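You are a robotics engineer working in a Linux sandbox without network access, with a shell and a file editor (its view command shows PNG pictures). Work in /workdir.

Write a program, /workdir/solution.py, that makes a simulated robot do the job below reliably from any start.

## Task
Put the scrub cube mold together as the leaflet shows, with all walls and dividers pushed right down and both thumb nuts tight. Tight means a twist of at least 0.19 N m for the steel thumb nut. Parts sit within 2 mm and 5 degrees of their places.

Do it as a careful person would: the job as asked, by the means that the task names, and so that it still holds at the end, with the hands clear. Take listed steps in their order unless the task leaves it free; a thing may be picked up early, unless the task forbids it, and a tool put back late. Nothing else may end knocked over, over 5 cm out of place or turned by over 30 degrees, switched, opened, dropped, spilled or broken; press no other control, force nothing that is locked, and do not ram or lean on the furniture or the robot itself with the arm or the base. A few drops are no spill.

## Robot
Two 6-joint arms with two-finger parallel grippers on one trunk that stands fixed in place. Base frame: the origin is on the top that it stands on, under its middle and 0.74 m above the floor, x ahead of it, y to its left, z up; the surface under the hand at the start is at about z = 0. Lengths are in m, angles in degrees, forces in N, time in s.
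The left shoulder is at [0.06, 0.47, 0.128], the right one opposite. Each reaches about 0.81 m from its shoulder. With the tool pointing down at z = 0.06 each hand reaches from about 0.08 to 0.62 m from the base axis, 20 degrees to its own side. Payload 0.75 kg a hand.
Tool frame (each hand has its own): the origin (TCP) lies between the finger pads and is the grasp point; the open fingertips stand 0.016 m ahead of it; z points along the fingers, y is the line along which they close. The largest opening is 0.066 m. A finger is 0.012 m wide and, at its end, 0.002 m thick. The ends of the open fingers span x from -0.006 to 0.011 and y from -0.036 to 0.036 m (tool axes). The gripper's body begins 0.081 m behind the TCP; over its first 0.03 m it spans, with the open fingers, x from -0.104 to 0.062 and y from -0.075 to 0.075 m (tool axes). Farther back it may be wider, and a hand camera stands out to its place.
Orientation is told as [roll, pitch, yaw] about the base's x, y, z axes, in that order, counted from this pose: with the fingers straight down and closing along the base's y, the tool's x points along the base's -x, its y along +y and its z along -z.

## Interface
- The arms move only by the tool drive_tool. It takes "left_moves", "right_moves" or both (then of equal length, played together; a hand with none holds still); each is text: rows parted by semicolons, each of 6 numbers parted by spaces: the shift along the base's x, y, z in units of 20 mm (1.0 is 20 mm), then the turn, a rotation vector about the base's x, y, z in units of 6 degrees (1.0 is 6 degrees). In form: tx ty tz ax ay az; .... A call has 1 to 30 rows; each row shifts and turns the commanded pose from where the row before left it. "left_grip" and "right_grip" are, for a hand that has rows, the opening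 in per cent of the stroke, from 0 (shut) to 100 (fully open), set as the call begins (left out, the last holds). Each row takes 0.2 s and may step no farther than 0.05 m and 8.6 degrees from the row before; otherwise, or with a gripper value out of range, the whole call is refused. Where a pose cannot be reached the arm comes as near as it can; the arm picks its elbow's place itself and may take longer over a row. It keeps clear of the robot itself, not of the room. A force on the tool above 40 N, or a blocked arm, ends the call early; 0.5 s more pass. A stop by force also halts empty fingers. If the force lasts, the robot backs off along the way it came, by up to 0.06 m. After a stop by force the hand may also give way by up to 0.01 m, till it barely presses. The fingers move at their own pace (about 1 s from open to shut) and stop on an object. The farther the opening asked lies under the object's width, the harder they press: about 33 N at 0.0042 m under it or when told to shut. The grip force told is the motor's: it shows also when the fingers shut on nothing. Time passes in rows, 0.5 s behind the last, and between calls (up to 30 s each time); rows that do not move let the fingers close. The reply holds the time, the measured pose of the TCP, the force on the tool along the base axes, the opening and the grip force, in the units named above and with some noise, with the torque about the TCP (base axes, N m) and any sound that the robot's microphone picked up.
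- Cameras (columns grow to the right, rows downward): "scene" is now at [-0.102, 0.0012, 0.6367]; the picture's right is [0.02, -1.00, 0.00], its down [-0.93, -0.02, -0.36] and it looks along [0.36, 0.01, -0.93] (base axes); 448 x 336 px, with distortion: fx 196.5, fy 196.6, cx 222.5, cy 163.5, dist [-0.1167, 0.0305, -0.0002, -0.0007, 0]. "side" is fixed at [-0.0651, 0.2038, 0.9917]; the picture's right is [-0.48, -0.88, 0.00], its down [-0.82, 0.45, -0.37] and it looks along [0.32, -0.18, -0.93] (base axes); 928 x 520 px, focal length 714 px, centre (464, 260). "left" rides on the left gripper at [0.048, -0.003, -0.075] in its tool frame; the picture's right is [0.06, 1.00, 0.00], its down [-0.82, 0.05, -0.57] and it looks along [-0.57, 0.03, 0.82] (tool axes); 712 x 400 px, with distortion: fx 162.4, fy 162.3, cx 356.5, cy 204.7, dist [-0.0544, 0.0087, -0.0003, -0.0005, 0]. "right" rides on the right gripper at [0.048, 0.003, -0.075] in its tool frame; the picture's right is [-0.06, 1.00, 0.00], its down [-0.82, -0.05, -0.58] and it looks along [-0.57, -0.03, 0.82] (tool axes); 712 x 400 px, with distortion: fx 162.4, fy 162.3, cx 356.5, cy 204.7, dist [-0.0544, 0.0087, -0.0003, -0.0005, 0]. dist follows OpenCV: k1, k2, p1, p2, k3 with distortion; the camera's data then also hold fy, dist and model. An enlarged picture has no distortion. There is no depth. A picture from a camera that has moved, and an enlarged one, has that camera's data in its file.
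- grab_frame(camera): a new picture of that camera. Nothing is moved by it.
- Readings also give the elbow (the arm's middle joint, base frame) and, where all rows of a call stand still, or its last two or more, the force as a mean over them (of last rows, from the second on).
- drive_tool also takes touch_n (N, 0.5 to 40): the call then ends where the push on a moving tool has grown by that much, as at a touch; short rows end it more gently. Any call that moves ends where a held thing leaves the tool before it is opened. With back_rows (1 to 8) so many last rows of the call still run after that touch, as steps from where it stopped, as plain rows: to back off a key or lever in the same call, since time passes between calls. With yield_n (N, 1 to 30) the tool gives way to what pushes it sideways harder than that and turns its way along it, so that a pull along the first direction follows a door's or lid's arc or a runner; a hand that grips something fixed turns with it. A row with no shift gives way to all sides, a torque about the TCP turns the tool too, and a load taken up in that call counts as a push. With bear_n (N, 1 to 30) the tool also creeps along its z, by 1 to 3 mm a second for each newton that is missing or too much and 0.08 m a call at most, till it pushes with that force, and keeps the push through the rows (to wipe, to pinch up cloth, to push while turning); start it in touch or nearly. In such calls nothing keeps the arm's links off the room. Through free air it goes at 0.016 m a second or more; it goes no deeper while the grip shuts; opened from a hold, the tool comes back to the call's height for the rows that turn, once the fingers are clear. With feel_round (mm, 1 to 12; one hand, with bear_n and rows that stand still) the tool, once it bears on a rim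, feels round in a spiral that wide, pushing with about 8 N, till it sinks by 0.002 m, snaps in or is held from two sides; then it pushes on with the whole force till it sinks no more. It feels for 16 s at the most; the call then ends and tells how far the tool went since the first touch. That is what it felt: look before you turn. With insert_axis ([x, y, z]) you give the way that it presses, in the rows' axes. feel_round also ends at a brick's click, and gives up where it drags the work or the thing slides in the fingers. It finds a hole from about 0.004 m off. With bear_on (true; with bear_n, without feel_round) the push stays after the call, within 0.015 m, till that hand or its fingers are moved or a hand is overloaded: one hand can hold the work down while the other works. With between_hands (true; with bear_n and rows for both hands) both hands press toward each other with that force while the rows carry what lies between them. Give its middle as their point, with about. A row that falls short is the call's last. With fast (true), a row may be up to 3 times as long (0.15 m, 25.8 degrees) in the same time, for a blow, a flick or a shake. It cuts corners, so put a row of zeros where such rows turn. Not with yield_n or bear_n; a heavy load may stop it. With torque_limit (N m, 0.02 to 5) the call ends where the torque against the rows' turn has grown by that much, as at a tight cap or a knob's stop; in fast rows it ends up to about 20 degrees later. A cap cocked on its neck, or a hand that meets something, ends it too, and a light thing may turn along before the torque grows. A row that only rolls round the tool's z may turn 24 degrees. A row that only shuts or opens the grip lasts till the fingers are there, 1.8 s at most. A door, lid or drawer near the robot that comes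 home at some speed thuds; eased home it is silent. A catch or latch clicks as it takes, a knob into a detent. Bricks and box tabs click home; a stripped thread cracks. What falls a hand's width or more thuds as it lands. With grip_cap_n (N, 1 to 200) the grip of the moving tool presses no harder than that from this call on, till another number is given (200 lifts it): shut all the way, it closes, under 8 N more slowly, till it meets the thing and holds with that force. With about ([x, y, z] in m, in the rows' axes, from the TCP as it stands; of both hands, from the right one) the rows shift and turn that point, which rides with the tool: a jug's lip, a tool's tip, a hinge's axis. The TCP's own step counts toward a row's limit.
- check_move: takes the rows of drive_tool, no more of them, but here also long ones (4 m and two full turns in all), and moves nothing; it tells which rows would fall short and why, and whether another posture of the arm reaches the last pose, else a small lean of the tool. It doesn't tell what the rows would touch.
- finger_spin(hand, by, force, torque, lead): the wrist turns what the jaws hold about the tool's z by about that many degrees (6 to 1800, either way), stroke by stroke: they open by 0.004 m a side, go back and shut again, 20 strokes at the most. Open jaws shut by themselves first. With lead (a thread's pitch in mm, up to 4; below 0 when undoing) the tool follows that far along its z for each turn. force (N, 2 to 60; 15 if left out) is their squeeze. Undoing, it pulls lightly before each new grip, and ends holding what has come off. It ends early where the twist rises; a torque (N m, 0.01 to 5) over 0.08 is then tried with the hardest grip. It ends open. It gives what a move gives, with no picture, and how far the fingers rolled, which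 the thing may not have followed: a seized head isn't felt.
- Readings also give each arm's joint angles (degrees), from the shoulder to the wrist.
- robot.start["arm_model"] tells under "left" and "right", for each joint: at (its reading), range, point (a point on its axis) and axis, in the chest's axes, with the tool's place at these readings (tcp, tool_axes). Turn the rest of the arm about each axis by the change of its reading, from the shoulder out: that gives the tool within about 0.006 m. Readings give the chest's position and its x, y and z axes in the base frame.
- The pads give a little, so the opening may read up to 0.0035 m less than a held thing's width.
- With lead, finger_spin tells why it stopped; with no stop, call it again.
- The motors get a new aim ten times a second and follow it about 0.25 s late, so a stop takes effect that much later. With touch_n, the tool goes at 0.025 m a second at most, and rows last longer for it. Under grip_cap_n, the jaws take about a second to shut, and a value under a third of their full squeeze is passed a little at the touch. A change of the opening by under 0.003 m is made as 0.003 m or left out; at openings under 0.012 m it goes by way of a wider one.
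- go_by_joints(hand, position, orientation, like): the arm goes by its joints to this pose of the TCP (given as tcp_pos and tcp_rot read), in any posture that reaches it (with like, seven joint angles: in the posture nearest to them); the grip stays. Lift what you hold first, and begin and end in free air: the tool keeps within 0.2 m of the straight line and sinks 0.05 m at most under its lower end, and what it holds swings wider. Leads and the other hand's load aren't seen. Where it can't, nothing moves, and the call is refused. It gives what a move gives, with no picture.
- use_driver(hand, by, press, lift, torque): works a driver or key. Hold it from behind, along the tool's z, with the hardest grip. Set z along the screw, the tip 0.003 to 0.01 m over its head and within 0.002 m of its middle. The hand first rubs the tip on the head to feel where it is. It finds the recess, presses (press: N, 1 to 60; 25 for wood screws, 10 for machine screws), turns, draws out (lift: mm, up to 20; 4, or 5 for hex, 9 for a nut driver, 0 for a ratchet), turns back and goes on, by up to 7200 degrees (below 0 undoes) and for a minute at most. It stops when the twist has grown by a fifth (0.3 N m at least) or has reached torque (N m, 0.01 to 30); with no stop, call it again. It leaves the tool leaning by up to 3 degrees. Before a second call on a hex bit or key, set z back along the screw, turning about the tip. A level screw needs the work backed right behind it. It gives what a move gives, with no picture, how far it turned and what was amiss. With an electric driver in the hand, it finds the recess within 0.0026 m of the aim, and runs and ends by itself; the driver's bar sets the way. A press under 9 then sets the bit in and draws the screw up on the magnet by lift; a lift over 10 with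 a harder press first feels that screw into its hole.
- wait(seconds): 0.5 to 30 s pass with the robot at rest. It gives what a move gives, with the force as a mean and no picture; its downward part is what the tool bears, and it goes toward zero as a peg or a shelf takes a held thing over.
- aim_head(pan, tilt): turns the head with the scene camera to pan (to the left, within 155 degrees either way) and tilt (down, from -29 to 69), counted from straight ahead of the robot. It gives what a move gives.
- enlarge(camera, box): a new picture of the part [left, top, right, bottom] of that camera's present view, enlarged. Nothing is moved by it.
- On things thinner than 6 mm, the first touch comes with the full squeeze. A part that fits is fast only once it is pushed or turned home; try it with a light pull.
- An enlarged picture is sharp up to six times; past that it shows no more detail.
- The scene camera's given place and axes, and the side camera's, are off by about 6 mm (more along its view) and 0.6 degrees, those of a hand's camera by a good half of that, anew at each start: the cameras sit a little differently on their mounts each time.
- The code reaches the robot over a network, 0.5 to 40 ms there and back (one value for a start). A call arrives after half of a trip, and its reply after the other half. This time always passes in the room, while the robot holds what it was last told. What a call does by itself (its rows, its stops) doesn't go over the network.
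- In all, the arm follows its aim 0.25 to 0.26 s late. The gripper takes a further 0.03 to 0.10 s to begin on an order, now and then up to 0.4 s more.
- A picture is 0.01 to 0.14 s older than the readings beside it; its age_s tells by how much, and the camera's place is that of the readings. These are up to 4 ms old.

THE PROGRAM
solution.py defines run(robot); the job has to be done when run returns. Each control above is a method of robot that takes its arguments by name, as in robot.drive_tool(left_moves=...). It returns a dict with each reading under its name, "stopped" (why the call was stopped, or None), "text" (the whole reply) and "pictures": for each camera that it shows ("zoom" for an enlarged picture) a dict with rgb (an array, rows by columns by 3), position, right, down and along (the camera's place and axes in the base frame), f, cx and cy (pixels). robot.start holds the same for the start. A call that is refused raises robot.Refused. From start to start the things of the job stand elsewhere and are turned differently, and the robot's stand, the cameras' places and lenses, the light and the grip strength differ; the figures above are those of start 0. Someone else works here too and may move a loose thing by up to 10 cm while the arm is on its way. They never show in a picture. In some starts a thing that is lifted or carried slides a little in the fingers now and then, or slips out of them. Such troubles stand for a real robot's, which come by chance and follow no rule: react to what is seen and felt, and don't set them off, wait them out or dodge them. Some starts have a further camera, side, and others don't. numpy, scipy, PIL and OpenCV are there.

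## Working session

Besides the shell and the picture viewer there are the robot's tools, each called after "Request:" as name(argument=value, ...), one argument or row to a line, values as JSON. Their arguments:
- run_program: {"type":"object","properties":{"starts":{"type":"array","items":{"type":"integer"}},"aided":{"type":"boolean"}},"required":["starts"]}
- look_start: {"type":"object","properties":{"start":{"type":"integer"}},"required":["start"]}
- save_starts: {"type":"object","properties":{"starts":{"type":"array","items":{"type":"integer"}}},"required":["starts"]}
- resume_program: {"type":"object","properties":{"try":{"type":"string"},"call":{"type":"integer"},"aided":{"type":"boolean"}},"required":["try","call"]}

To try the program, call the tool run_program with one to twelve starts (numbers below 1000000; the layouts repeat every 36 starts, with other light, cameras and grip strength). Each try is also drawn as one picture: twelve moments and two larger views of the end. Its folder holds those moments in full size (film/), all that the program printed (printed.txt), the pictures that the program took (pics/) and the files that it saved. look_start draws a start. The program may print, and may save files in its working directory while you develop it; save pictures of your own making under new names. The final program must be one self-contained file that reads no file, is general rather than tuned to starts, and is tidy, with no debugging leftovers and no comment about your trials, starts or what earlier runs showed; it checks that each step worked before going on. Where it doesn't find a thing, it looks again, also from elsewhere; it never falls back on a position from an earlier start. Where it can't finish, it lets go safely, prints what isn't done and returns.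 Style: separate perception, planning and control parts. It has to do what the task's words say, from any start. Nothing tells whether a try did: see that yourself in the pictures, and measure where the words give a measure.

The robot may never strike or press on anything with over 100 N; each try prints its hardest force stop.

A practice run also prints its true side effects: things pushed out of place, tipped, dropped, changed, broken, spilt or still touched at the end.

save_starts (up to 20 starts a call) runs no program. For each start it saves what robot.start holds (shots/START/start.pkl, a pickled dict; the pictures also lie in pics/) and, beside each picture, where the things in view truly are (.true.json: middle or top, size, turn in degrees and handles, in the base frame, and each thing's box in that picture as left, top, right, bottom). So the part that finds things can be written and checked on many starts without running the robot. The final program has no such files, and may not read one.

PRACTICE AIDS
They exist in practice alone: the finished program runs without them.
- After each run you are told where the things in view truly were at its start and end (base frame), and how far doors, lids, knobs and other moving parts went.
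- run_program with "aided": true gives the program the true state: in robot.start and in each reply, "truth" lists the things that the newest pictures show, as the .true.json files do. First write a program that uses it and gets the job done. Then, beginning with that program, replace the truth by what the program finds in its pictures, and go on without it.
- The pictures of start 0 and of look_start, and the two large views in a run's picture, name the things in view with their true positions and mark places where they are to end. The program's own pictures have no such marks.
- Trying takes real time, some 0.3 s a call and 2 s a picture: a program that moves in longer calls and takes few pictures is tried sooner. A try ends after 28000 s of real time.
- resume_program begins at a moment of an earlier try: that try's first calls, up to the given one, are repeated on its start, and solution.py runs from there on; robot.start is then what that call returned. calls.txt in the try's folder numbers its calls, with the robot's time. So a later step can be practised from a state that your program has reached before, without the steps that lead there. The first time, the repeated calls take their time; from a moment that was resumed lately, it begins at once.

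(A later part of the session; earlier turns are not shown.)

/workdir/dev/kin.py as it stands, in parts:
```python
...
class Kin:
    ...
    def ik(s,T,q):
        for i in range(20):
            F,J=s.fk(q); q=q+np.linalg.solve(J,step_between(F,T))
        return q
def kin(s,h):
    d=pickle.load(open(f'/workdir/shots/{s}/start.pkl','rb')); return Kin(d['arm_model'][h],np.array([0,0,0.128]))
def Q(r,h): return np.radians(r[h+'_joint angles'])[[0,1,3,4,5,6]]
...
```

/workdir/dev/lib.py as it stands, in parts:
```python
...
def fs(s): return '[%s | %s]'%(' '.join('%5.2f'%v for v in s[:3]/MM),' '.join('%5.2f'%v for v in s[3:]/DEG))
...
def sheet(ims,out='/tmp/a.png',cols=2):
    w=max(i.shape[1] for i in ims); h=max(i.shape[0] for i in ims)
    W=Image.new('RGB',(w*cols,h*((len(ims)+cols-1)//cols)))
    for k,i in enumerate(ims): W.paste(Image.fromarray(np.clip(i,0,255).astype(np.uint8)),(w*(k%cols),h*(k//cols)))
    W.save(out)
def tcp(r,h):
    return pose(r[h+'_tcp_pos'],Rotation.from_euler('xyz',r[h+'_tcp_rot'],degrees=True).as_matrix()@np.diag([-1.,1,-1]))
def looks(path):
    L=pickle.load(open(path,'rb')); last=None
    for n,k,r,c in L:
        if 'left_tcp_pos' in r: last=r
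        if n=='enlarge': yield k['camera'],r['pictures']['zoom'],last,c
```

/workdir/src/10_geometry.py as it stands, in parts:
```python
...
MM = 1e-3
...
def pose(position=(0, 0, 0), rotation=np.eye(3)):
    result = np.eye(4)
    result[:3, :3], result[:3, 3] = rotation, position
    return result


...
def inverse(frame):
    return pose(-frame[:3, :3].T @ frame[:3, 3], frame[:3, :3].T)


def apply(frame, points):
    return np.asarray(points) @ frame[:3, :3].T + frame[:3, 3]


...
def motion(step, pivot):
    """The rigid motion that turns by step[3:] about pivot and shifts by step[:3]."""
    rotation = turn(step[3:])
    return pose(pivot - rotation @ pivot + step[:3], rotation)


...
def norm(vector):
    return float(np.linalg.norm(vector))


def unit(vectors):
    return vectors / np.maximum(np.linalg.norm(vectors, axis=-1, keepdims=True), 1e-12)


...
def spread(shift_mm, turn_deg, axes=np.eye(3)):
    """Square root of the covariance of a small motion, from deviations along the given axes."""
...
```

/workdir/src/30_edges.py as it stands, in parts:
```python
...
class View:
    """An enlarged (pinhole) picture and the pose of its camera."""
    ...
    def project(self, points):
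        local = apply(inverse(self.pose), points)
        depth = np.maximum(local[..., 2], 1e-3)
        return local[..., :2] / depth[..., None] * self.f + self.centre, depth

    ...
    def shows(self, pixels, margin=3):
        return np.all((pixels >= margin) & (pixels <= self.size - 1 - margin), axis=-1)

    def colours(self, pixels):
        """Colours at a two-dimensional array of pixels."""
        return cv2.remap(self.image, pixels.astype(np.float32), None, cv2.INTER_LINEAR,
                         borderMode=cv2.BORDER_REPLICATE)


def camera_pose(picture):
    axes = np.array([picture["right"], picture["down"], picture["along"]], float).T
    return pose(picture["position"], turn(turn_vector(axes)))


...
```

View /workdir/start0/pics/000_scene.png

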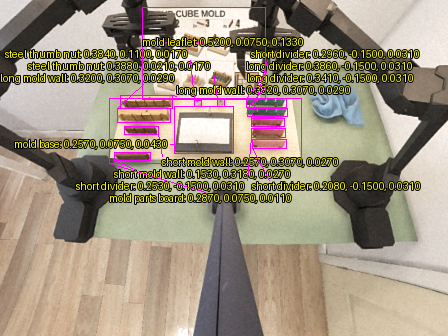

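View /workdir/start0/pics/000_side.png

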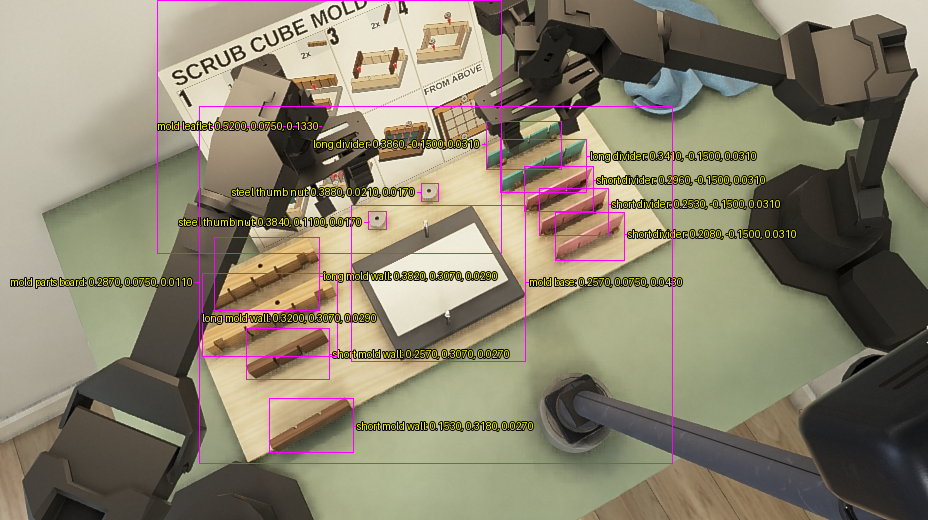

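View /workdir/start0/pics/000_left.png

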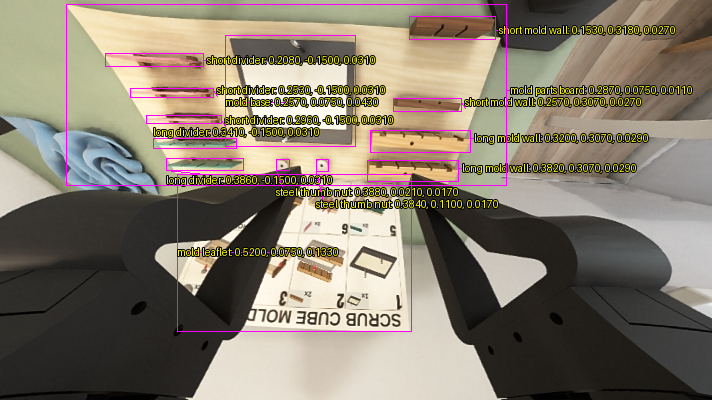

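```bash
cd /workdir; cat dev/t1.py; cat dev/e2.py | head -60; ls runs/006_start33/pics | head -100; cat runs/009_start0/printed.txt | head -80
```

```text
from lib import *
def grip_shape(w):
    s=Shape('hand',(1,1,1)); y=w/2/MM
    for sd in (1,-1):
        s.add_solid([(x,sd*(y+d),19) for x in(-9,9) for d in (-3,5)]+[(x,sd*(y+d),-45) for x in(-30,27) for d in (-1,22)])
        s.add_box((-32,32),(sd*(y+1),sd*(y+30)),(-81,-40))
    s.add_box((-104,40),(-75,75),(-110,-68))
    return s
if __name__=='__main__':
  ims=[];out=[]
  for s in (33,34,26):
    T=truth(s); st=[b for b in T if b.shape in (BASE,BOARD,LONG_WALL)]; ot=[b for b in T if b not in st]
    for cam,pic,r,c in looks(f'/workdir/runs/006_start{s}/log.pkl'):
        if cam not in('left','right') or abs(pic['cy']-360)>40: continue
        v=View(pic); H=tcp(r,cam); t0=time.time()
        m=match_bodies([v],st,ot+[Body(grip_shape(r[cam+'_width']),H)],H[:3,3],spread(5,3))
        Ht=inverse(m.motion)@H
        e=step_between(H,Ht); et=np.r_[H[:3,:3].T@e[:3],H[:3,:3].T@e[3:]]
        print(s,cam[0],np.array(r[cam+'_joint angles']),'world',fs(e),'tool',fs(et),'%.2f %d %.1fs'%(m.support,m.count,time.time()-t0))
        ims.append(draw(m.probes[0])); out.append((s,cam,pic,r,Ht))
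  sheet(ims[:4]+ims[-4:]); pickle.dump(out,open('/tmp/t1.pkl','wb'))
def run(robot):
    g = Rig(robot)
    g.move('right', [0.3, -0.42, 0.25]); g.move('left', [0.3, 0.52, 0.28])
    for P in ([0.32,0.307,0.04],[0.257,0.307,0.04],[0.257,0.075,0.02],[0.32,0.058,0.05],[0.384,0.11,0.02],[0.341,-0.15,0.03],[0.208,-0.15,0.03]):
        look_at(g,'side',P,5 if P[1]!=0.075 else 3)
    # straight views
    g.move('left', [0.30, 0.307, 0.11], tool_rot(0,30)); g.call('wait',seconds=1)
    look_at(g,'left',[[0.32,0.307,0.05]],3); look_at(g,'left',[[0.32,0.25,0.05],[0.32,0.307,0.05],[0.32,0.36,0.05],[0.257,0.307,0.045]],5)
    g.move('left', [0.25, 0.307, 0.07], tool_rot(0,-10)); g.call('wait',seconds=1)
    look_at(g,'left',[[0.30,0.307,0.04]],2.5); look_at(g,'left',[[0.257,0.307,0.03]],4)
    g.move('left', [0.25, 0.307, 0.2], tool_rot(0,0))
    g.move('right', [0.3, 0.075, 0.16], tool_rot(0,0));g.call('wait',seconds=1)
    look_at(g,'right',[[0.257,0.075,0.02]],2)
    g.move('right', [0.29, 0.075, 0.10], tool_rot(0,-25))
    g.move('right', [0.29, 0.075, 0.045], tool_rot(0,-35)); g.call('wait',seconds=1)
    look_at(g,'right',[[0.32,0.058,0.05],[0.384,0.11,0.017],[0.388,0.021,0.017]],6)
    g.move('right', [0.29, 0.075, 0.14], tool_rot(0,-20))
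    g.move('right', [0.33, -0.15, 0.10], tool_rot(0,-15)); g.call('wait',seconds=1)
    look_at(g,'right',[[0.36,-0.15,0.04]],4)
    g.move('right', [0.18, -0.15, 0.10], tool_rot(0,-35))
    g.move('right', [0.19, -0.15, 0.065], tool_rot(0,-45)); g.call('wait',seconds=1)
    look_at(g,'right',[[0.208,-0.15,0.03]],4); look_at(g,'right',[[0.2,0.03,0.02]],4)
    g.save()
000_left.json
000_left.png
000_right.json
000_right.png
000_scene.json
000_scene.png
000_side.json
000_side.png
005_scene.json
005_scene.png
006_zoom.json
006_zoom.png
010_zoom.json
010_zoom.png
011_zoom.json
011_zoom.png
013_zoom.json
013_zoom.png
014_zoom.json
014_zoom.png
016_zoom.json
016_zoom.png
019_zoom.json
019_zoom.png
022_zoom.json
022_zoom.png
026_zoom.json
026_zoom.png
029_zoom.json
029_zoom.png
033_zoom.json
033_zoom.png
037_zoom.json
037_zoom.png
041_zoom.json
041_zoom.png
045_zoom.json
045_zoom.png
049_zoom.json
049_zoom.png
053_zoom.json
053_zoom.png
057_zoom.json
057_zoom.png
061_zoom.json
061_zoom.png
065_zoom.json
065_zoom.png
069_zoom.json
069_zoom.png
073_zoom.json
073_zoom.png
078_left.json
078_left.png
079_zoom.json
079_zoom.png
086_zoom.json
086_zoom.png
087_zoom.json
087_zoom.png
089_zoom.json
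089_zoom.png
090_zoom.json
090_zoom.png
093_zoom.json
093_zoom.png
095_zoom.json
095_zoom.png
098_zoom.json
098_zoom.png
102_zoom.json
102_zoom.png
105_zoom.json
105_zoom.png
109_zoom.json
109_zoom.png
112_zoom.json
112_zoom.png
116_zoom.json
116_zoom.png
119_zoom.json
119_zoom.png
123_zoom.json
123_zoom.png
127_zoom.json
127_zoom.png
130_zoom.json
130_zoom.png
134_zoom.json
134_zoom.png
137_zoom.json
137_zoom.png
141_zoom.json
141_zoom.png
144_zoom.json
144_zoom.png
148_zoom.json
148_zoom.png
```

```bash
cd /workdir/dev; cat > t5.py <<'E'
from kin import *
for run,s in (('007_start0',0),('007_start4',4),('008_start0',0),('009_start0',0)):
    L=pickle.load(open(f'/workdir/runs/{run}/log.pkl','rb'))
    for h in ('left','right'):
        k=kin(s,h); qs=[]
        for n,kw,r,c in L:
            if 'left_tcp_pos' in r and (h+'_moves' in kw):
                qs.append(k.ik(tcp(r,h),Q(r,h)))
        if len(qs)<10: continue
        qs=np.degrees(qs)
        out=[]
        for j in range(3):
            u=np.unique(qs[:,j].round(2))
            ps=np.linspace(0.05,0.3,20000); a=np.abs(np.exp(2j*np.pi*u[:,None]/ps).mean(0))
            out.append((len(u),round(ps[a.argmax()],4),round(a.max(),2), round(np.abs(np.exp(2j*np.pi*u/(360/4096)).mean()),2)))
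        print(run,h,len(qs),out)
E
python3 t5.py; head -c 5000 /workdir/runs/007_start0/printed.txt
```

```text
007_start0 left 98 [(58, np.float64(0.1584), np.float64(0.27), np.float64(0.04)), (57, np.float64(0.1797), np.float64(0.24), np.float64(0.13)), (75, np.float64(0.0559), np.float64(0.21), np.float64(0.06))]
007_start4 left 98 [(59, np.float64(0.2822), np.float64(0.26), np.float64(0.01)), (62, np.float64(0.0775), np.float64(0.2), np.float64(0.05)), (81, np.float64(0.2996), np.float64(0.26), np.float64(0.03))]
008_start0 left 189 [(42, np.float64(0.1196), np.float64(0.32), np.float64(0.01)), (70, np.float64(0.2698), np.float64(0.29), np.float64(0.04)), (87, np.float64(0.1256), np.float64(0.19), np.float64(0.09))]
009_start0 left 121 [(57, np.float64(0.275), np.float64(0.18), np.float64(0.03)), (56, np.float64(0.1321), np.float64(0.23), np.float64(0.01)), (72, np.float64(0.1291), np.float64(0.17), np.float64(0.03))]
{'stopped': None, 'text': 'every row is in reach', 'every row is in reach': '', 'pictures': {}}
{'stopped': None, 'text': "left hand would fall short: row 1 (row 1: the arm would meet the robot's body; short by 0.072 m and 0.0 degrees; no clear posture reaches the last pose from here)", 'left hand would fall short': "row 1 (row 1: the arm would meet the robot's body; short by 0.072 m and 0.0 degrees; no clear posture reaches the last pose from here)", 'pictures': {}}
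 left t1.7 cmd [257.  75. 110.] err [ 0.1  1.  -2.1] [0.6 0.1 0.4] F [0.9, -1.9, 4.1] w 0.0659
time: 1.7
left_tcp_pos: [0.2571, 0.076, 0.1079]
left_tcp_rot: [-0.1, 0.6, -89.6]
left_ft_force: [0.9, -1.9, 4.1]
left_ft_torque: [0.16, 0.17, 0.05]
left_width: 0.0659
left_grasp_force: 0.1
left_joint 
dither left t69.9 cmd [257.  75. 110.] err [ -0.4   2.5 -11.2] [1.4 0.5 0.1] F [2.0, -4.5, 0.9] w 0.0659
dither left t76.1 cmd [257.  75. 110.] err [-1.2  3.3 -7.9] [ 1.   0.4 -0.2] F [-3.5, 7.1, -2.0] w 0.0659
dither left t82.4 cmd [257.  75. 110.] err [ -0.9   2.1 -10.4] [ 1.2  0.5 -0.1] F [-0.4, -0.2, -1.0] w 0.0659
dither left t88.7 cmd [257.  75. 110.] err [-0.5  3.2 -9.4] [1.  0.5 0. ] F [-1.9, 3.5, -0.5] w 0.0659
dither left t95.8 cmd [257.  75. 110.] err [ -1.    2.1 -10.3] [ 1.2  0.4 -0.2] F [4.8, -9.4, 2.0] w 0.0659
dither left t102.8 cmd [257.  75. 110.] err [ -0.8   3.5 -10.7] [ 1.3  0.5 -0.4] F [0.6, -1.5, 0.1] w 0.0659
```

```bash
cd /workdir/dev; cat > t6.py <<'E'
from kin import *
run,s,h=sys.argv[1],int(sys.argv[2]),'left'
L=pickle.load(open(f'/workdir/runs/{run}/log.pkl','rb'))
k=kin(s,h); q0=None
for i,(n,kw,r,c) in enumerate(L[:int(sys.argv[3])]):
    if 'left_tcp_pos' in r:
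        q=np.degrees(k.ik(tcp(r,h),Q(r,h))); qc=np.degrees(k.ik(pose(*c[h]),Q(r,h)))
        if q0 is None: q0=qc
        print(i,n[:4],len(kw.get(h+'_moves','').split(';')),'%.1f'%r['time'],qc-q0,q-q0, r['left_ft_force'])
E
python3 t6.py 007_start0 0 70
```

```text
0 go_b 1 1.7 [0. 0. 0. 0. 0. 0.] [ 13.72  13.84  16.    -0.16 -30.1  -75.71] [0.9, -1.9, 4.1]
1 driv 1 2.4 [ 13.71  13.51  16.09   0.02 -30.44 -76.17] [ 13.73  13.84  16.1   -0.17 -30.2  -76.1 ] [1.2, -1.7, 3.4]
2 driv 1 3.2 [ 13.75  13.58  16.16   0.06 -30.41 -76.13] [ 13.72  13.83  16.12  -0.17 -30.21 -76.11] [0.7, -1.9, 4.5]
3 driv 1 3.9 [ 13.78  13.66  16.22   0.1  -30.38 -76.09] [ 13.73  13.87  16.45  -0.17 -30.59 -76.1 ] [1.1, -2.8, 3.5]
4 driv 1 4.6 [ 13.81  13.73  16.29   0.14 -30.34 -76.05] [ 13.68  14.14  16.52  -0.07 -30.43 -76.07] [-1.7, 1.7, 1.5]
5 driv 1 5.3 [ 13.85  13.8   16.36   0.18 -30.31 -76.01] [ 13.72  14.12  16.68  -0.12 -30.48 -76.02] [1.1, -4.2, 4.0]
6 driv 1 6.1 [ 13.88  13.88  16.42   0.22 -30.28 -75.97] [ 13.73  14.18  16.82  -0.12 -30.46 -76.01] [0.1, -1.2, 2.7]
7 driv 1 6.8 [ 13.91  13.95  16.49   0.26 -30.24 -75.93] [ 13.75  14.17  16.85  -0.12 -30.49 -75.99] [0.2, 0.4, 2.0]
8 driv 1 7.8 [ 13.95  14.02  16.56   0.3  -30.21 -75.89] [ 13.75  14.31  17.05   0.07 -30.51 -76.04] [-2.6, 5.5, 0.9]
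9 driv 1 8.5 [ 13.98  14.1   16.62   0.34 -30.18 -75.85] [ 13.79  14.59  16.99   0.17 -30.01 -75.91] [0.7, 0.2, 1.3]
10 driv 1 9.2 [ 14.01  14.17  16.69   0.38 -30.14 -75.81] [ 13.78  14.64  16.94   0.22 -30.1  -75.94] [0.7, -2.0, 1.9]
11 driv 1 9.9 [ 14.05  14.24  16.76   0.42 -30.11 -75.77] [ 13.79  14.64  16.96   0.22 -30.12 -75.93] [-0.3, 2.5, 1.7]
12 driv 1 10.6 [ 14.08  14.32  16.82   0.46 -30.08 -75.73] [ 13.83  14.63  17.02   0.22 -30.16 -75.9 ] [-0.1, 0.1, 2.9]
13 driv 1 11.3 [ 14.11  14.39  16.89   0.5  -30.04 -75.69] [ 13.99  14.63  17.13   0.22 -30.28 -75.83] [1.5, -2.9, 5.3]
14 driv 1 12.0 [ 14.15  14.46  16.96   0.54 -30.01 -75.65] [ 13.98  14.67  17.7    0.27 -30.54 -75.85] [0.9, -1.8, 1.5]
15 driv 1 12.8 [ 14.18  14.54  17.02   0.58 -29.98 -75.61] [ 14.08  14.66  17.72   0.23 -30.46 -75.74] [-0.1, 0.4, 1.7]
16 driv 1 13.5 [ 14.21  14.61  17.09   0.62 -29.94 -75.57] [ 14.08  14.69  17.7    0.32 -30.42 -75.77] [2.0, -2.2, 4.5]
17 driv 1 14.2 [ 14.21  14.61  17.09   0.62 -29.94 -75.57] [ 14.08  14.67  17.76   0.32 -30.47 -75.76] [2.1, -1.8, 2.2]
18 driv 1 14.9 [ 14.21  14.61  17.09   0.62 -29.94 -75.57] [ 14.13  14.76  17.73   0.28 -30.43 -75.7 ] [-0.8, 3.0, 2.2]
19 driv 1 15.6 [ 14.21  14.61  17.09   0.62 -29.94 -75.57] [ 14.14  14.76  17.75   0.28 -30.45 -75.69] [-0.7, 2.1, 2.8]
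20 driv 1 16.3 [ 14.21  14.61  17.09   0.62 -29.94 -75.57] [ 14.15  14.74  17.8    0.28 -30.48 -75.68] [-0.4, 2.2, 1.8]
21 driv 1 17.1 [ 14.21  14.61  17.09   0.62 -29.94 -75.57] [ 14.15  14.75  17.81   0.28 -30.5  -75.68] [-1.3, 1.0, 0.9]
22 driv 1 17.8 [ 14.18  14.54  17.02   0.58 -29.98 -75.61] [ 14.14  14.79  17.77   0.33 -30.37 -75.7 ] [-3.3, 6.2, -0.2]
23 driv 1 18.5 [ 14.15  14.46  16.96   0.54 -30.01 -75.65] [ 14.15  14.8   17.73   0.33 -30.11 -75.68] [-3.1, 7.3, -1.3]
24 driv 1 19.2 [ 14.11  14.39  16.89   0.5  -30.04 -75.69] [ 14.13  14.78  17.7    0.38 -29.93 -75.71] [-4.0, 10.9, -1.5]
25 driv 1 19.9 [ 14.08  14.32  16.82   0.46 -30.08 -75.73] [ 14.11  14.84  17.55   0.38 -30.07 -75.74] [-3.0, 6.1, -1.7]
26 driv 1 20.6 [ 14.05  14.24  16.76   0.42 -30.11 -75.77] [ 14.14  14.82  17.36   0.33 -29.99 -75.69] [-4.8, 9.2, -2.8]
27 driv 1 21.3 [ 14.01  14.17  16.69   0.38 -30.14 -75.81] [ 14.14  14.81  17.32   0.32 -29.93 -75.8 ] [-2.2, 4.4, 0.0]
28 driv 1 22.1 [ 13.98  14.1   16.62   0.34 -30.18 -75.85] [ 14.14  14.82  17.28   0.32 -29.91 -75.8 ] [-1.7, 2.5, -0.2]
29 driv 1 22.8 [ 13.95  14.02  16.56   0.3  -30.21 -75.89] [ 14.13  14.82  17.13   0.32 -29.98 -75.81] [-4.8, 8.2, -3.5]
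30 driv 1 23.5 [ 13.91  13.95  16.49   0.26 -30.24 -75.93] [ 14.14  14.87  17.05   0.18 -30.13 -75.77] [0.3, 0.4, 0.1]
31 driv 1 24.2 [ 13.88  13.88  16.42   0.22 -30.28 -75.97] [ 14.13  14.88  16.98   0.18 -30.06 -75.77] [-3.1, 6.8, -3.7]
32 driv 1 25.0 [ 13.85  13.8   16.36   0.18 -30.31 -76.01] [ 14.15  14.86  16.96   0.14 -29.94 -75.74] [0.4, -1.9, -2.0]
33 driv 1 25.7 [ 13.81  13.73  16.29   0.14 -30.34 -76.05] [ 14.09  14.8   16.98   0.12 -30.35 -75.91] [-0.3, 0.3, -2.2]
34 driv 1 26.4 [ 13.78  13.66  16.22   0.1  -30.38 -76.09] [ 14.02  14.8   16.96   0.13 -30.33 -75.88] [-1.5, 0.1, -2.7]
35 driv 1 27.2 [ 13.75  13.58  16.16   0.06 -30.41 -76.13] [ 13.92  14.81  16.94   0.12 -30.54 -75.98] [2.4, -6.9, -0.8]
36 driv 1 27.9 [ 13.71  13.51  16.09   0.02 -30.44 -76.17] [ 13.84  14.79  16.91   0.16 -30.58 -76.07] [0.1, -1.2, -3.5]
37 driv 1 28.6 [ 13.68  13.44  16.02  -0.02 -30.48 -76.21] [ 13.79  14.76  16.65   0.16 -30.28 -76.12] [-2.5, 3.1, -4.2]
38 driv 1 29.3 [ 13.65  13.36  15.96  -0.06 -30.51 -76.25] [ 13.69  14.75  16.59   0.06 -30.27 -76.2 ] [-0.2, 0.6, -4.3]
39 driv 1 30.0 [ 13.61  13.29  15.89  -0.1  -30.54 -76.29] [ 13.7   14.79  16.2    0.06 -30.14 -76.19] [-1.4, 1.1, -4.0]
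40 driv 1 30.7 [ 13.58  13.22  15.82  -0.14 -30.58 -76.33] [ 13.64  14.75  16.23   0.11 -30.21 -76.26] [-0.2, -0.4, -3.9]
41 driv 1 31.5 [ 13.55  13.14  15.76  -0.18 -30.61 -76.37] [ 13.61  14.7   16.22  -0.31 -30.25 -76.18] [-0.5, 0.9, -4.2]
42 driv 1 32.2 [ 13.51  13.07  15.69  -0.22 -30.64 -76.41] [ 13.62  14.68  16.23  -0.31 -30.46 -76.16] [2.8, -4.3, -2.8]
43 driv 1 32.9 [ 13.48  13.    15.62  -0.26 -30.68 -76.45] [ 13.6   14.69  16.18  -0.31 -30.42 -76.28] [1.7, -4.7, -3.2]
44 driv 1 33.6 [ 13.45  12.92  15.56  -0.3  -30.71 -76.49] [ 13.61  14.7   16.08  -0.31 -30.55 -76.28] [2.1, -4.1, -3.2]
45 driv 1 34.3 [ 13.41  12.85  15.49  -0.34 -30.74 -76.53] [ 13.42  14.68  16.04  -0.27 -30.59 -76.48] [0.5, -2.1, -4.1]
46 driv 1 35.0 [ 13.38  12.78  15.42  -0.38 -30.78 -76.57] [ 13.43  14.64  16.04  -0.31 -30.68 -76.45] [1.1, -4.0, -4.4]
47 driv 1 35.8 [ 13.35  12.7   15.36  -0.42 -30.81 -76.61] [ 13.31  14.66  15.98  -0.32 -30.63 -76.67] [0.9, -2.1, -4.9]
48 driv 1 36.5 [ 13.31  12.63  15.29  -0.46 -30.84 -76.65] [ 13.33  14.27  16.04  -0.5  -30.84 -76.61] [2.3, -4.8, -3.7]
49 driv 1 37.2 [ 13.28  12.56  15.22  -0.5  -30.88 -76.69] [ 13.32  14.28  15.97  -0.5  -30.78 -76.61] [1.2, -1.8, -4.6]
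50 driv 1 37.9 [ 13.25  12.48  15.16  -0.54 -30.91 -76.73] [ 13.15  14.18  15.92  -0.41 -30.81 -76.91] [1.3, -3.1, -4.4]
51 driv 1 38.6 [ 13.21  12.41  15.09  -0.58 -30.94 -76.77] [ 13.01  14.18  15.9   -0.41 -30.8  -77.06] [0.4, -2.2, -4.8]
52 driv 1 39.3 [ 13.21  12.41  15.09  -0.58 -30.94 -76.77] [ 13.02  14.1   15.96  -0.45 -30.91 -77.03] [1.7, -2.4, -3.3]
53 driv 1 40.0 [ 13.21  12.41  15.09  -0.58 -30.94 -76.77] [ 13.01  14.11  15.9   -0.45 -30.87 -77.04] [1.2, -2.8, -4.4]
54 driv 1 40.8 [ 13.21  12.41  15.09  -0.58 -30.94 -76.77] [ 13.05  14.11  15.83  -0.45 -30.79 -77.  ] [2.9, -3.9, -3.4]
55 driv 1 41.5 [ 13.21  12.41  15.09  -0.58 -30.94 -76.77] [ 13.02  14.06  15.86  -0.4  -30.86 -77.04] [1.4, -3.8, -4.4]
56 driv 1 42.2 [ 13.21  12.41  15.09  -0.58 -30.94 -76.77] [ 13.03  14.07  15.81  -0.4  -30.82 -77.04] [2.2, -4.2, -4.3]
57 driv 1 42.9 [ 13.25  12.48  15.16  -0.54 -30.91 -76.73] [ 13.02  14.07  15.78  -0.4  -30.8  -77.05] [3.0, -7.1, -2.0]
58 driv 1 43.6 [ 13.28  12.56  15.22  -0.5  -30.88 -76.69] [ 13.04  13.98  15.91  -0.45 -30.96 -77.02] [4.0, -8.8, -0.6]
59 driv 1 44.3 [ 13.31  12.63  15.29  -0.46 -30.84 -76.65] [ 13.02  14.    15.86  -0.4  -31.02 -77.05] [5.4, -11.0, 0.3]
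60 driv 1 45.0 [ 13.35  12.7   15.36  -0.42 -30.81 -76.61] [ 13.03  13.99  15.86  -0.4  -31.01 -77.04] [4.1, -6.9, -2.7]
61 driv 1 45.8 [ 13.38  12.78  15.42  -0.38 -30.78 -76.57] [ 13.03  13.98  15.85  -0.4  -30.99 -77.04] [5.2, -8.4, -0.8]
62 driv 1 46.5 [ 13.41  12.85  15.49  -0.34 -30.74 -76.53] [ 13.18  13.98  15.87  -0.4  -30.79 -76.89] [2.7, -3.3, -2.3]
63 driv 1 47.2 [ 13.45  12.92  15.56  -0.3  -30.71 -76.49] [ 13.33  13.93  16.01  -0.4  -30.87 -76.64] [5.6, -9.5, 2.3]
64 driv 1 47.9 [ 13.48  13.    15.62  -0.26 -30.68 -76.45] [ 13.34  13.9   16.07  -0.4  -30.91 -76.62] [5.3, -9.1, 2.7]
65 driv 1 48.6 [ 13.51  13.07  15.69  -0.22 -30.64 -76.41] [ 13.36  13.89  16.08  -0.4  -30.91 -76.61] [2.3, -3.1, 0.6]
66 driv 1 49.3 [ 13.55  13.14  15.76  -0.18 -30.61 -76.37] [ 13.39  13.95  15.99  -0.22 -30.79 -76.53] [2.3, -2.9, 0.3]
67 driv 1 50.1 [ 13.58  13.22  15.82  -0.14 -30.58 -76.33] [ 13.35  13.94  16.02  -0.12 -30.77 -76.59] [3.1, -8.0, 1.5]
68 driv 1 50.8 [ 13.61  13.29  15.89  -0.1  -30.54 -76.29] [ 13.36  13.92  16.14  -0.13 -30.64 -76.59] [2.1, -1.8, 1.5]
69 driv 1 51.5 [ 13.65  13.36  15.96  -0.06 -30.51 -76.25] [ 13.37  13.91  16.15  -0.12 -30.64 -76.57] [1.1, -1.9, 1.2]
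```

```bash
cd /workdir/dev; cat > t7.py <<'E'
from kin import *
ims=[]
for s in (33,):
    for cam,pic,r,c in looks(f'/workdir/runs/006_start{s}/log.pkl'):
        if cam!='scene' and abs(pic['cy']-360)>40:
            print(cam,pic['f'],pic['cx'],pic['cy'],r[cam+'_width'],(inverse(tcp(r,cam))@camera_pose(pic))[:3,3]*1000); ims.append(pic['rgb'])
sheet(ims[:6])
E
python3 t7.py; sed -n 1,40p e3.py
```

```text
left 465.9 357.1 212.8 0.0 [ 47.87  -2.97 -74.94]
left 193.3 355.5 204.2 0.0 [ 47.87  -2.97 -74.94]
left 465.9 357.1 212.8 0.02 [ 47.97  -2.97 -74.94]
left 193.3 355.5 204.2 0.02 [ 47.97  -2.97 -74.94]
left 465.9 357.1 212.8 0.04 [ 47.86  -3.08 -74.83]
left 465.9 357.1 212.8 0.066 [ 47.86  -3.05 -74.83]
left 443.1 342.6 481.3 0.066 [ 47.99  -3.06 -75.36]
right 465.9 357.1 212.8 0.0 [ 48.02   2.67 -74.01]
right 193.3 355.5 204.2 0.0 [ 48.02   2.67 -74.01]
right 465.9 357.1 212.8 0.02 [ 48.19   2.74 -74.01]
right 193.3 355.5 204.2 0.02 [ 48.19   2.74 -74.01]
right 465.9 357.1 212.8 0.04 [ 47.94   2.52 -74.01]
right 465.9 357.1 212.8 0.066 [ 47.79   2.68 -74.17]
def run(robot):
    g = Rig(robot)
    rng=np.random.default_rng(1)
    B=np.array([t['centre'] for t in robot.start['truth'] if t['name']=='long mold wall']).mean(0)-[0.094,0.232,0.029]
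    g.log.append(('start',{},robot.start,B))
    park={'right':[0.3, -0.42, 0.25],'left':[0.3, 0.58, 0.28]}
    for h in park: g.move(h,park[h],tool_rot(0))
    g.call('aim_head',pan=15,tilt=62)
    g.call('grab_frame',camera='scene'); g.zoom('scene',224,168,1.8)
    for h,s in (('left',1),('right',-1)):
        g.move(h, B+[0,0,0.13], tool_rot(-90*s))
        for w in (0,30,60,100):
            g.move(h,g.cmd[h][0],still=6,**{h+'_grip':w}); g.zoom(h,356,200,3)
            if w in (0,30): g.zoom(h,356,200,1.3)
        for k in range(14):
            yaw=-60*s+rng.uniform(-150,150) if k>3 else -90*s+rng.uniform(-20,20)
            R=tool_rot(yaw)@Rot.from_euler('xy',rng.uniform(-15,15,2)*(k>7),degrees=True).as_matrix()
            g.move(h,g.cmd[h][0],tool_rot(-60*s))
            g.move(h,B+[rng.uniform(-.05,.05),rng.uniform(-.07,.07),rng.uniform(.12,.18)],R,still=3)
            g.zoom(h,356,110,1.8)
        if h=='left':
            for t in robot.start['truth']:
                if t['name']=='short mold wall' and t['tilt']>45:
                    c=np.array(t['centre']); a=np.degrees(np.arctan2(c[1]-0.47,c[0]-0.06))
                    g.move(h,g.cmd[h][0],tool_rot(a))
                    d=np.array([np.cos(np.radians(a)),np.sin(np.radians(a)),0])
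                    g.move(h,c+d*0.04+[0,0,0.15],tool_rot(a))
                    g.move(h,c+d*0.04+[0,0,0.08],tool_rot(a),still=3); g.show(h)
                    look_at(g,h,[c],3)
                    g.move(h,c+d*0.04+[0,0,0.18],tool_rot(a))
        g.move(h,g.cmd[h][0],tool_rot(-60*s))
        g.move(h,park[h],tool_rot(0))
    for t in robot.start['truth']:
        if t['name']=='short mold wall' and t['tilt']>45: look_at(g,'side',[t['centre']],6)
    g.save()Traceback (most recent call last):
  File "/workdir/dev/t7.py", line 6, in <module>
    print(cam,pic['f'],pic['cx'],pic['cy'],r[cam+'_width'],(inverse(tcp(r,cam))@camera_pose(pic))[:3,3]*1000); ims.append(pic['rgb'])
                                           ~^^^^^^^^^^^^^^
KeyError: 'side_width'
```

View /tmp/a.png

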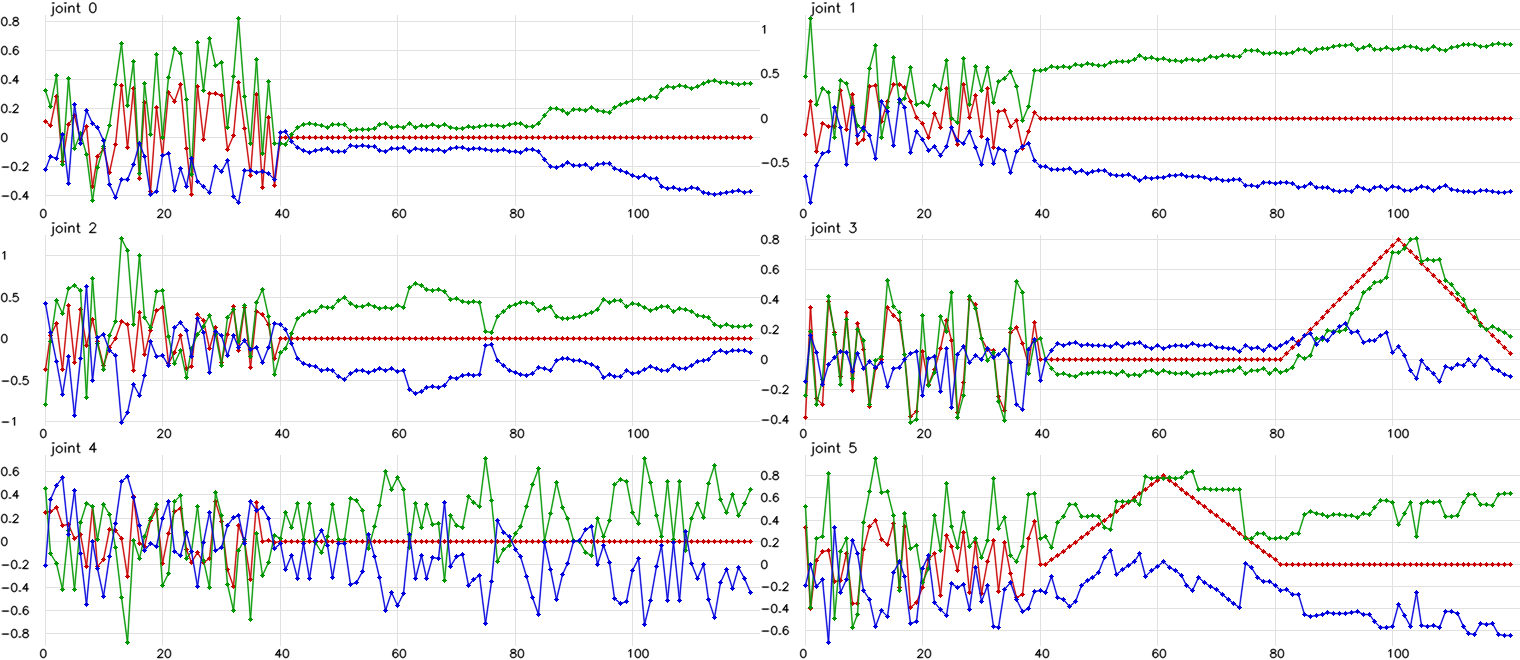

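```bash
cd /workdir/dev; sed -i "s/cam!='scene' and/cam in ('left','right') and/" t7.py; python3 t7.py >/dev/null; ls / /usr/share | grep -i -E "mujoco|aloha"; python3 -c "import numba" 2>&1 | tail -1
```

```text
ModuleNotFoundError: No module named 'numba'ls: cannot access '/usr/share': No such file or directory
```

View /tmp/a.png

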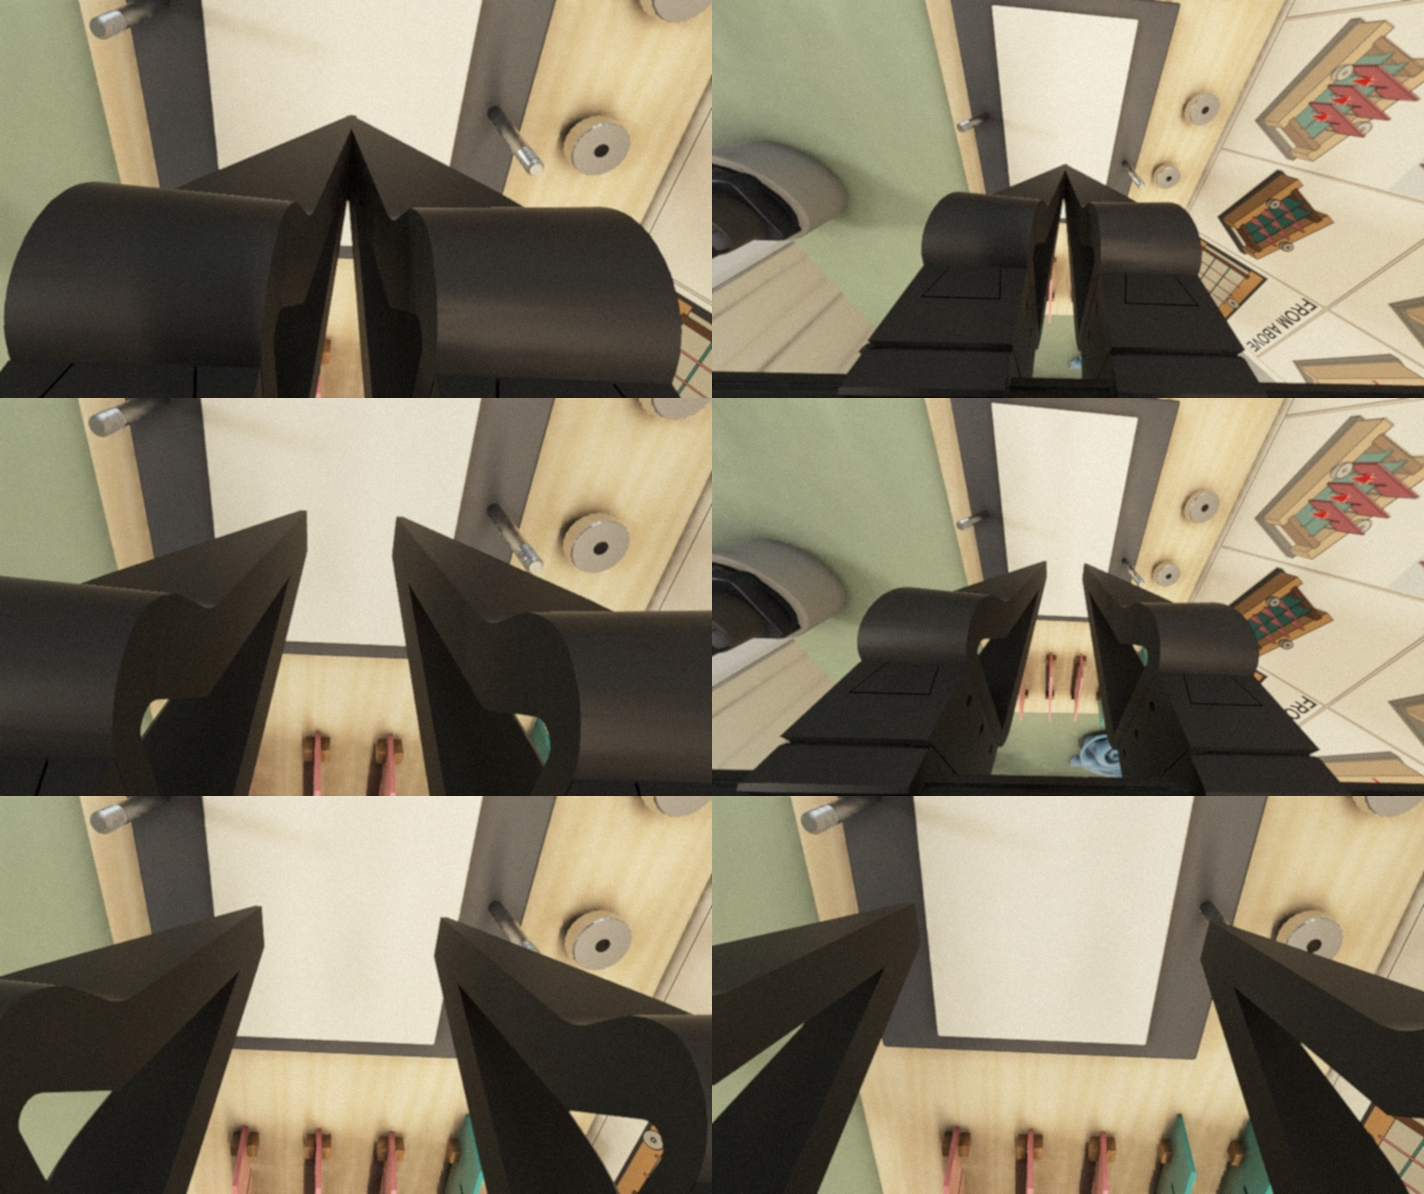

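```bash
cd /workdir/dev; cat > fing.py <<'E'
from kin import *
from scipy.optimize import least_squares
D=[]
for s in (33,34,26):
    for cam,pic,r,c in looks(f'/workdir/runs/006_start{s}/log.pkl'):
        if cam in ('left','right') and abs(pic['cy']-213)<25 and pic['f']>400:
            v=View(pic,inverse(tcp(r,cam))@camera_pose(pic)); D.append(((s,cam),v,r[cam+'_width']))
hands=sorted({d[0] for d in D}); print(len(D),hands)
# silhouette points: strong dark-to-bright steps
def pts(v):
    g=v.image.mean(2); dark=(g<95).astype(np.uint8)
    dark=cv2.morphologyEx(dark,cv2.MORPH_OPEN,np.ones((3,3)))
    cs,_=cv2.findContours(dark,cv2.RETR_LIST,cv2.CHAIN_APPROX_NONE)
    P=np.concatenate([c[:,0] for c in cs if len(c)>200]).astype(float)
    gx=cv2.Sobel(g,cv2.CV_32F,1,0,ksize=5);gy=cv2.Sobel(g,cv2.CV_32F,0,1,ksize=5)
    i=P.astype(int); n=unit(np.c_[gx[i[:,1],i[:,0]],gy[i[:,1],i[:,0]]])
    t=np.arange(-5,5.01,.25); prof=v.colours(P[:,None]+t[:,None]*n[:,None]).mean(2)
    d=prof[:,8:]-prof[:,:-8]; k=d.argmax(1); ok=(prof[:,-1]-prof[:,0]>80)&v.shows(P,8)
    return (P+t[4:-4][k][:,None]*n)[ok]
P=[pts(d[1]) for d in D]
names='xa xb ya t dx dy ex ey'.split(); g0=np.array([5.1,-5.1,0,1.3,16,14,-12,1.])
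def segs(g,w):
    xa,xb,ya,t,dx,dy,ex,ey=g; out=[]
    for s in (1,-1):
        f=lambda x,y,z:np.array([x,s*(w/2/MM+y),z])*MM
        if w>0.01: out+=[(f(xa,ya,16),f(xb,ya,16)),(f(xb,ya,16),f(ex,ey,-14))]
        out+=[(f(xa,t,16),f(dx,dy,-14))]
    return np.array(out)
def dist(g,e,v,w,p,assign=None):
    S=v.project(apply(motion(spread(4,.35)@e,v.pose[:3,3]),segs(g,w)))[0]
    a=S[:,0]; L=np.linalg.norm(S[:,1]-a,axis=1); u=(S[:,1]-a)/L[:,None]
    r=p[:,None]-a; d=r[...,0]*u[:,1]-r[...,1]*u[:,0]
    if assign is not None: return d[np.arange(len(p)),assign]
    t=(r*u).sum(2); return np.where((t>3)&(t<L-2),np.abs(d),99),S
x=np.r_[g0,np.zeros(6*len(hands))]
for th in (30,25,20,14,10,6,4,2,1.5):
    A=[]
    for (h,v,w),p in zip(D,P):
        k=hands.index(h); d,_=dist(x[:8],x[8+6*k:14+6*k],v,w,p); ok=d.min(1)<th; A.append((k,v,w,p[ok],d.argmin(1)[ok]))
    f=lambda x:np.concatenate([dist(x[:8],x[8+6*k:14+6*k],v,w,p,a)/max(2,th/2) for k,v,w,p,a in A]+[x[8:],(x[:8]-g0)/(20 if th<15 else [1,1,.1,.3,5,5,5,1])])
    o=least_squares(f,x,loss='soft_l1'); x=o.x; print(th,len(o.fun),x[:8],np.std(o.fun[:-50])*max(2,th/2))
for k,h in enumerate(hands): print(h,fs(spread(4,.35)@x[8+6*k:14+6*k]))
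ims=[]
for (h,v,w),p in list(zip(D,P))[1::4]:
    k=hands.index(h); S=dist(x[:8],x[8+6*k:14+6*k],v,w,p)[1]; im=v.image.astype(np.uint8).copy()
    for a,b in S: cv2.line(im,tuple((a*16).astype(int)),tuple((b*16).astype(int)),(255,0,0),1,cv2.LINE_AA,4)
    ims.append(im[50:330,150:550])
sheet(ims,cols=3)
E
python3 fing.py
```

```text
24 [(26, 'left'), (26, 'right'), (33, 'left'), (33, 'right'), (34, 'left'), (34, 'right')]
30 9339 [  7.05  -6.18   0.36   1.18  13.66  12.41 -11.84   1.91] 7.42358550433997
25 8226 [  6.16  -5.69   0.63   0.72  13.3   10.26 -12.04   1.93] 6.203688614130209
20 7020 [  5.96  -5.37   0.46   0.46  13.18  10.04 -12.48   2.14] 4.8195672549153485
14 6860 [  8.28  -4.15   0.55  -3.5   13.53  11.32 -10.65   2.05] 3.1158008295064095
10 6847 [  8.54  -3.19   0.29  -2.18  14.03  11.92 -11.08   2.26] 1.9789378317692314
6 7205 [  8.37  -2.76   0.2   -1.38  14.21  11.91 -11.33   2.37] 1.3410466791278244
4 7161 [  8.55  -2.36   0.05  -0.82  14.43  12.38 -11.99   2.61] 1.0597059116982608
2 7014 [  8.57  -2.28   0.01  -0.79  14.45  12.45 -12.35   2.75] 0.7675001074900875
1.5 6692 [  8.62  -2.24   0.    -0.82  14.5   12.37 -12.46   2.81] 0.638443938632771
(26, 'left') [-2.83  1.91  3.42 | -0.10  0.22 -0.22]
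(26, 'right') [ 2.09 -2.01  0.22 | -0.41  0.16 -0.19]
(33, 'left') [-1.59 -1.56  6.82 |  0.06 -0.11  0.18]
(33, 'right') [ 1.05  1.14  2.75 |  0.32  0.03  0.22]
(34, 'left') [ 0.08 -1.57  3.47 |  0.39 -0.10  0.15]
(34, 'right') [ 1.05 -1.20  2.09 |  0.14 -0.01  0.28]
```

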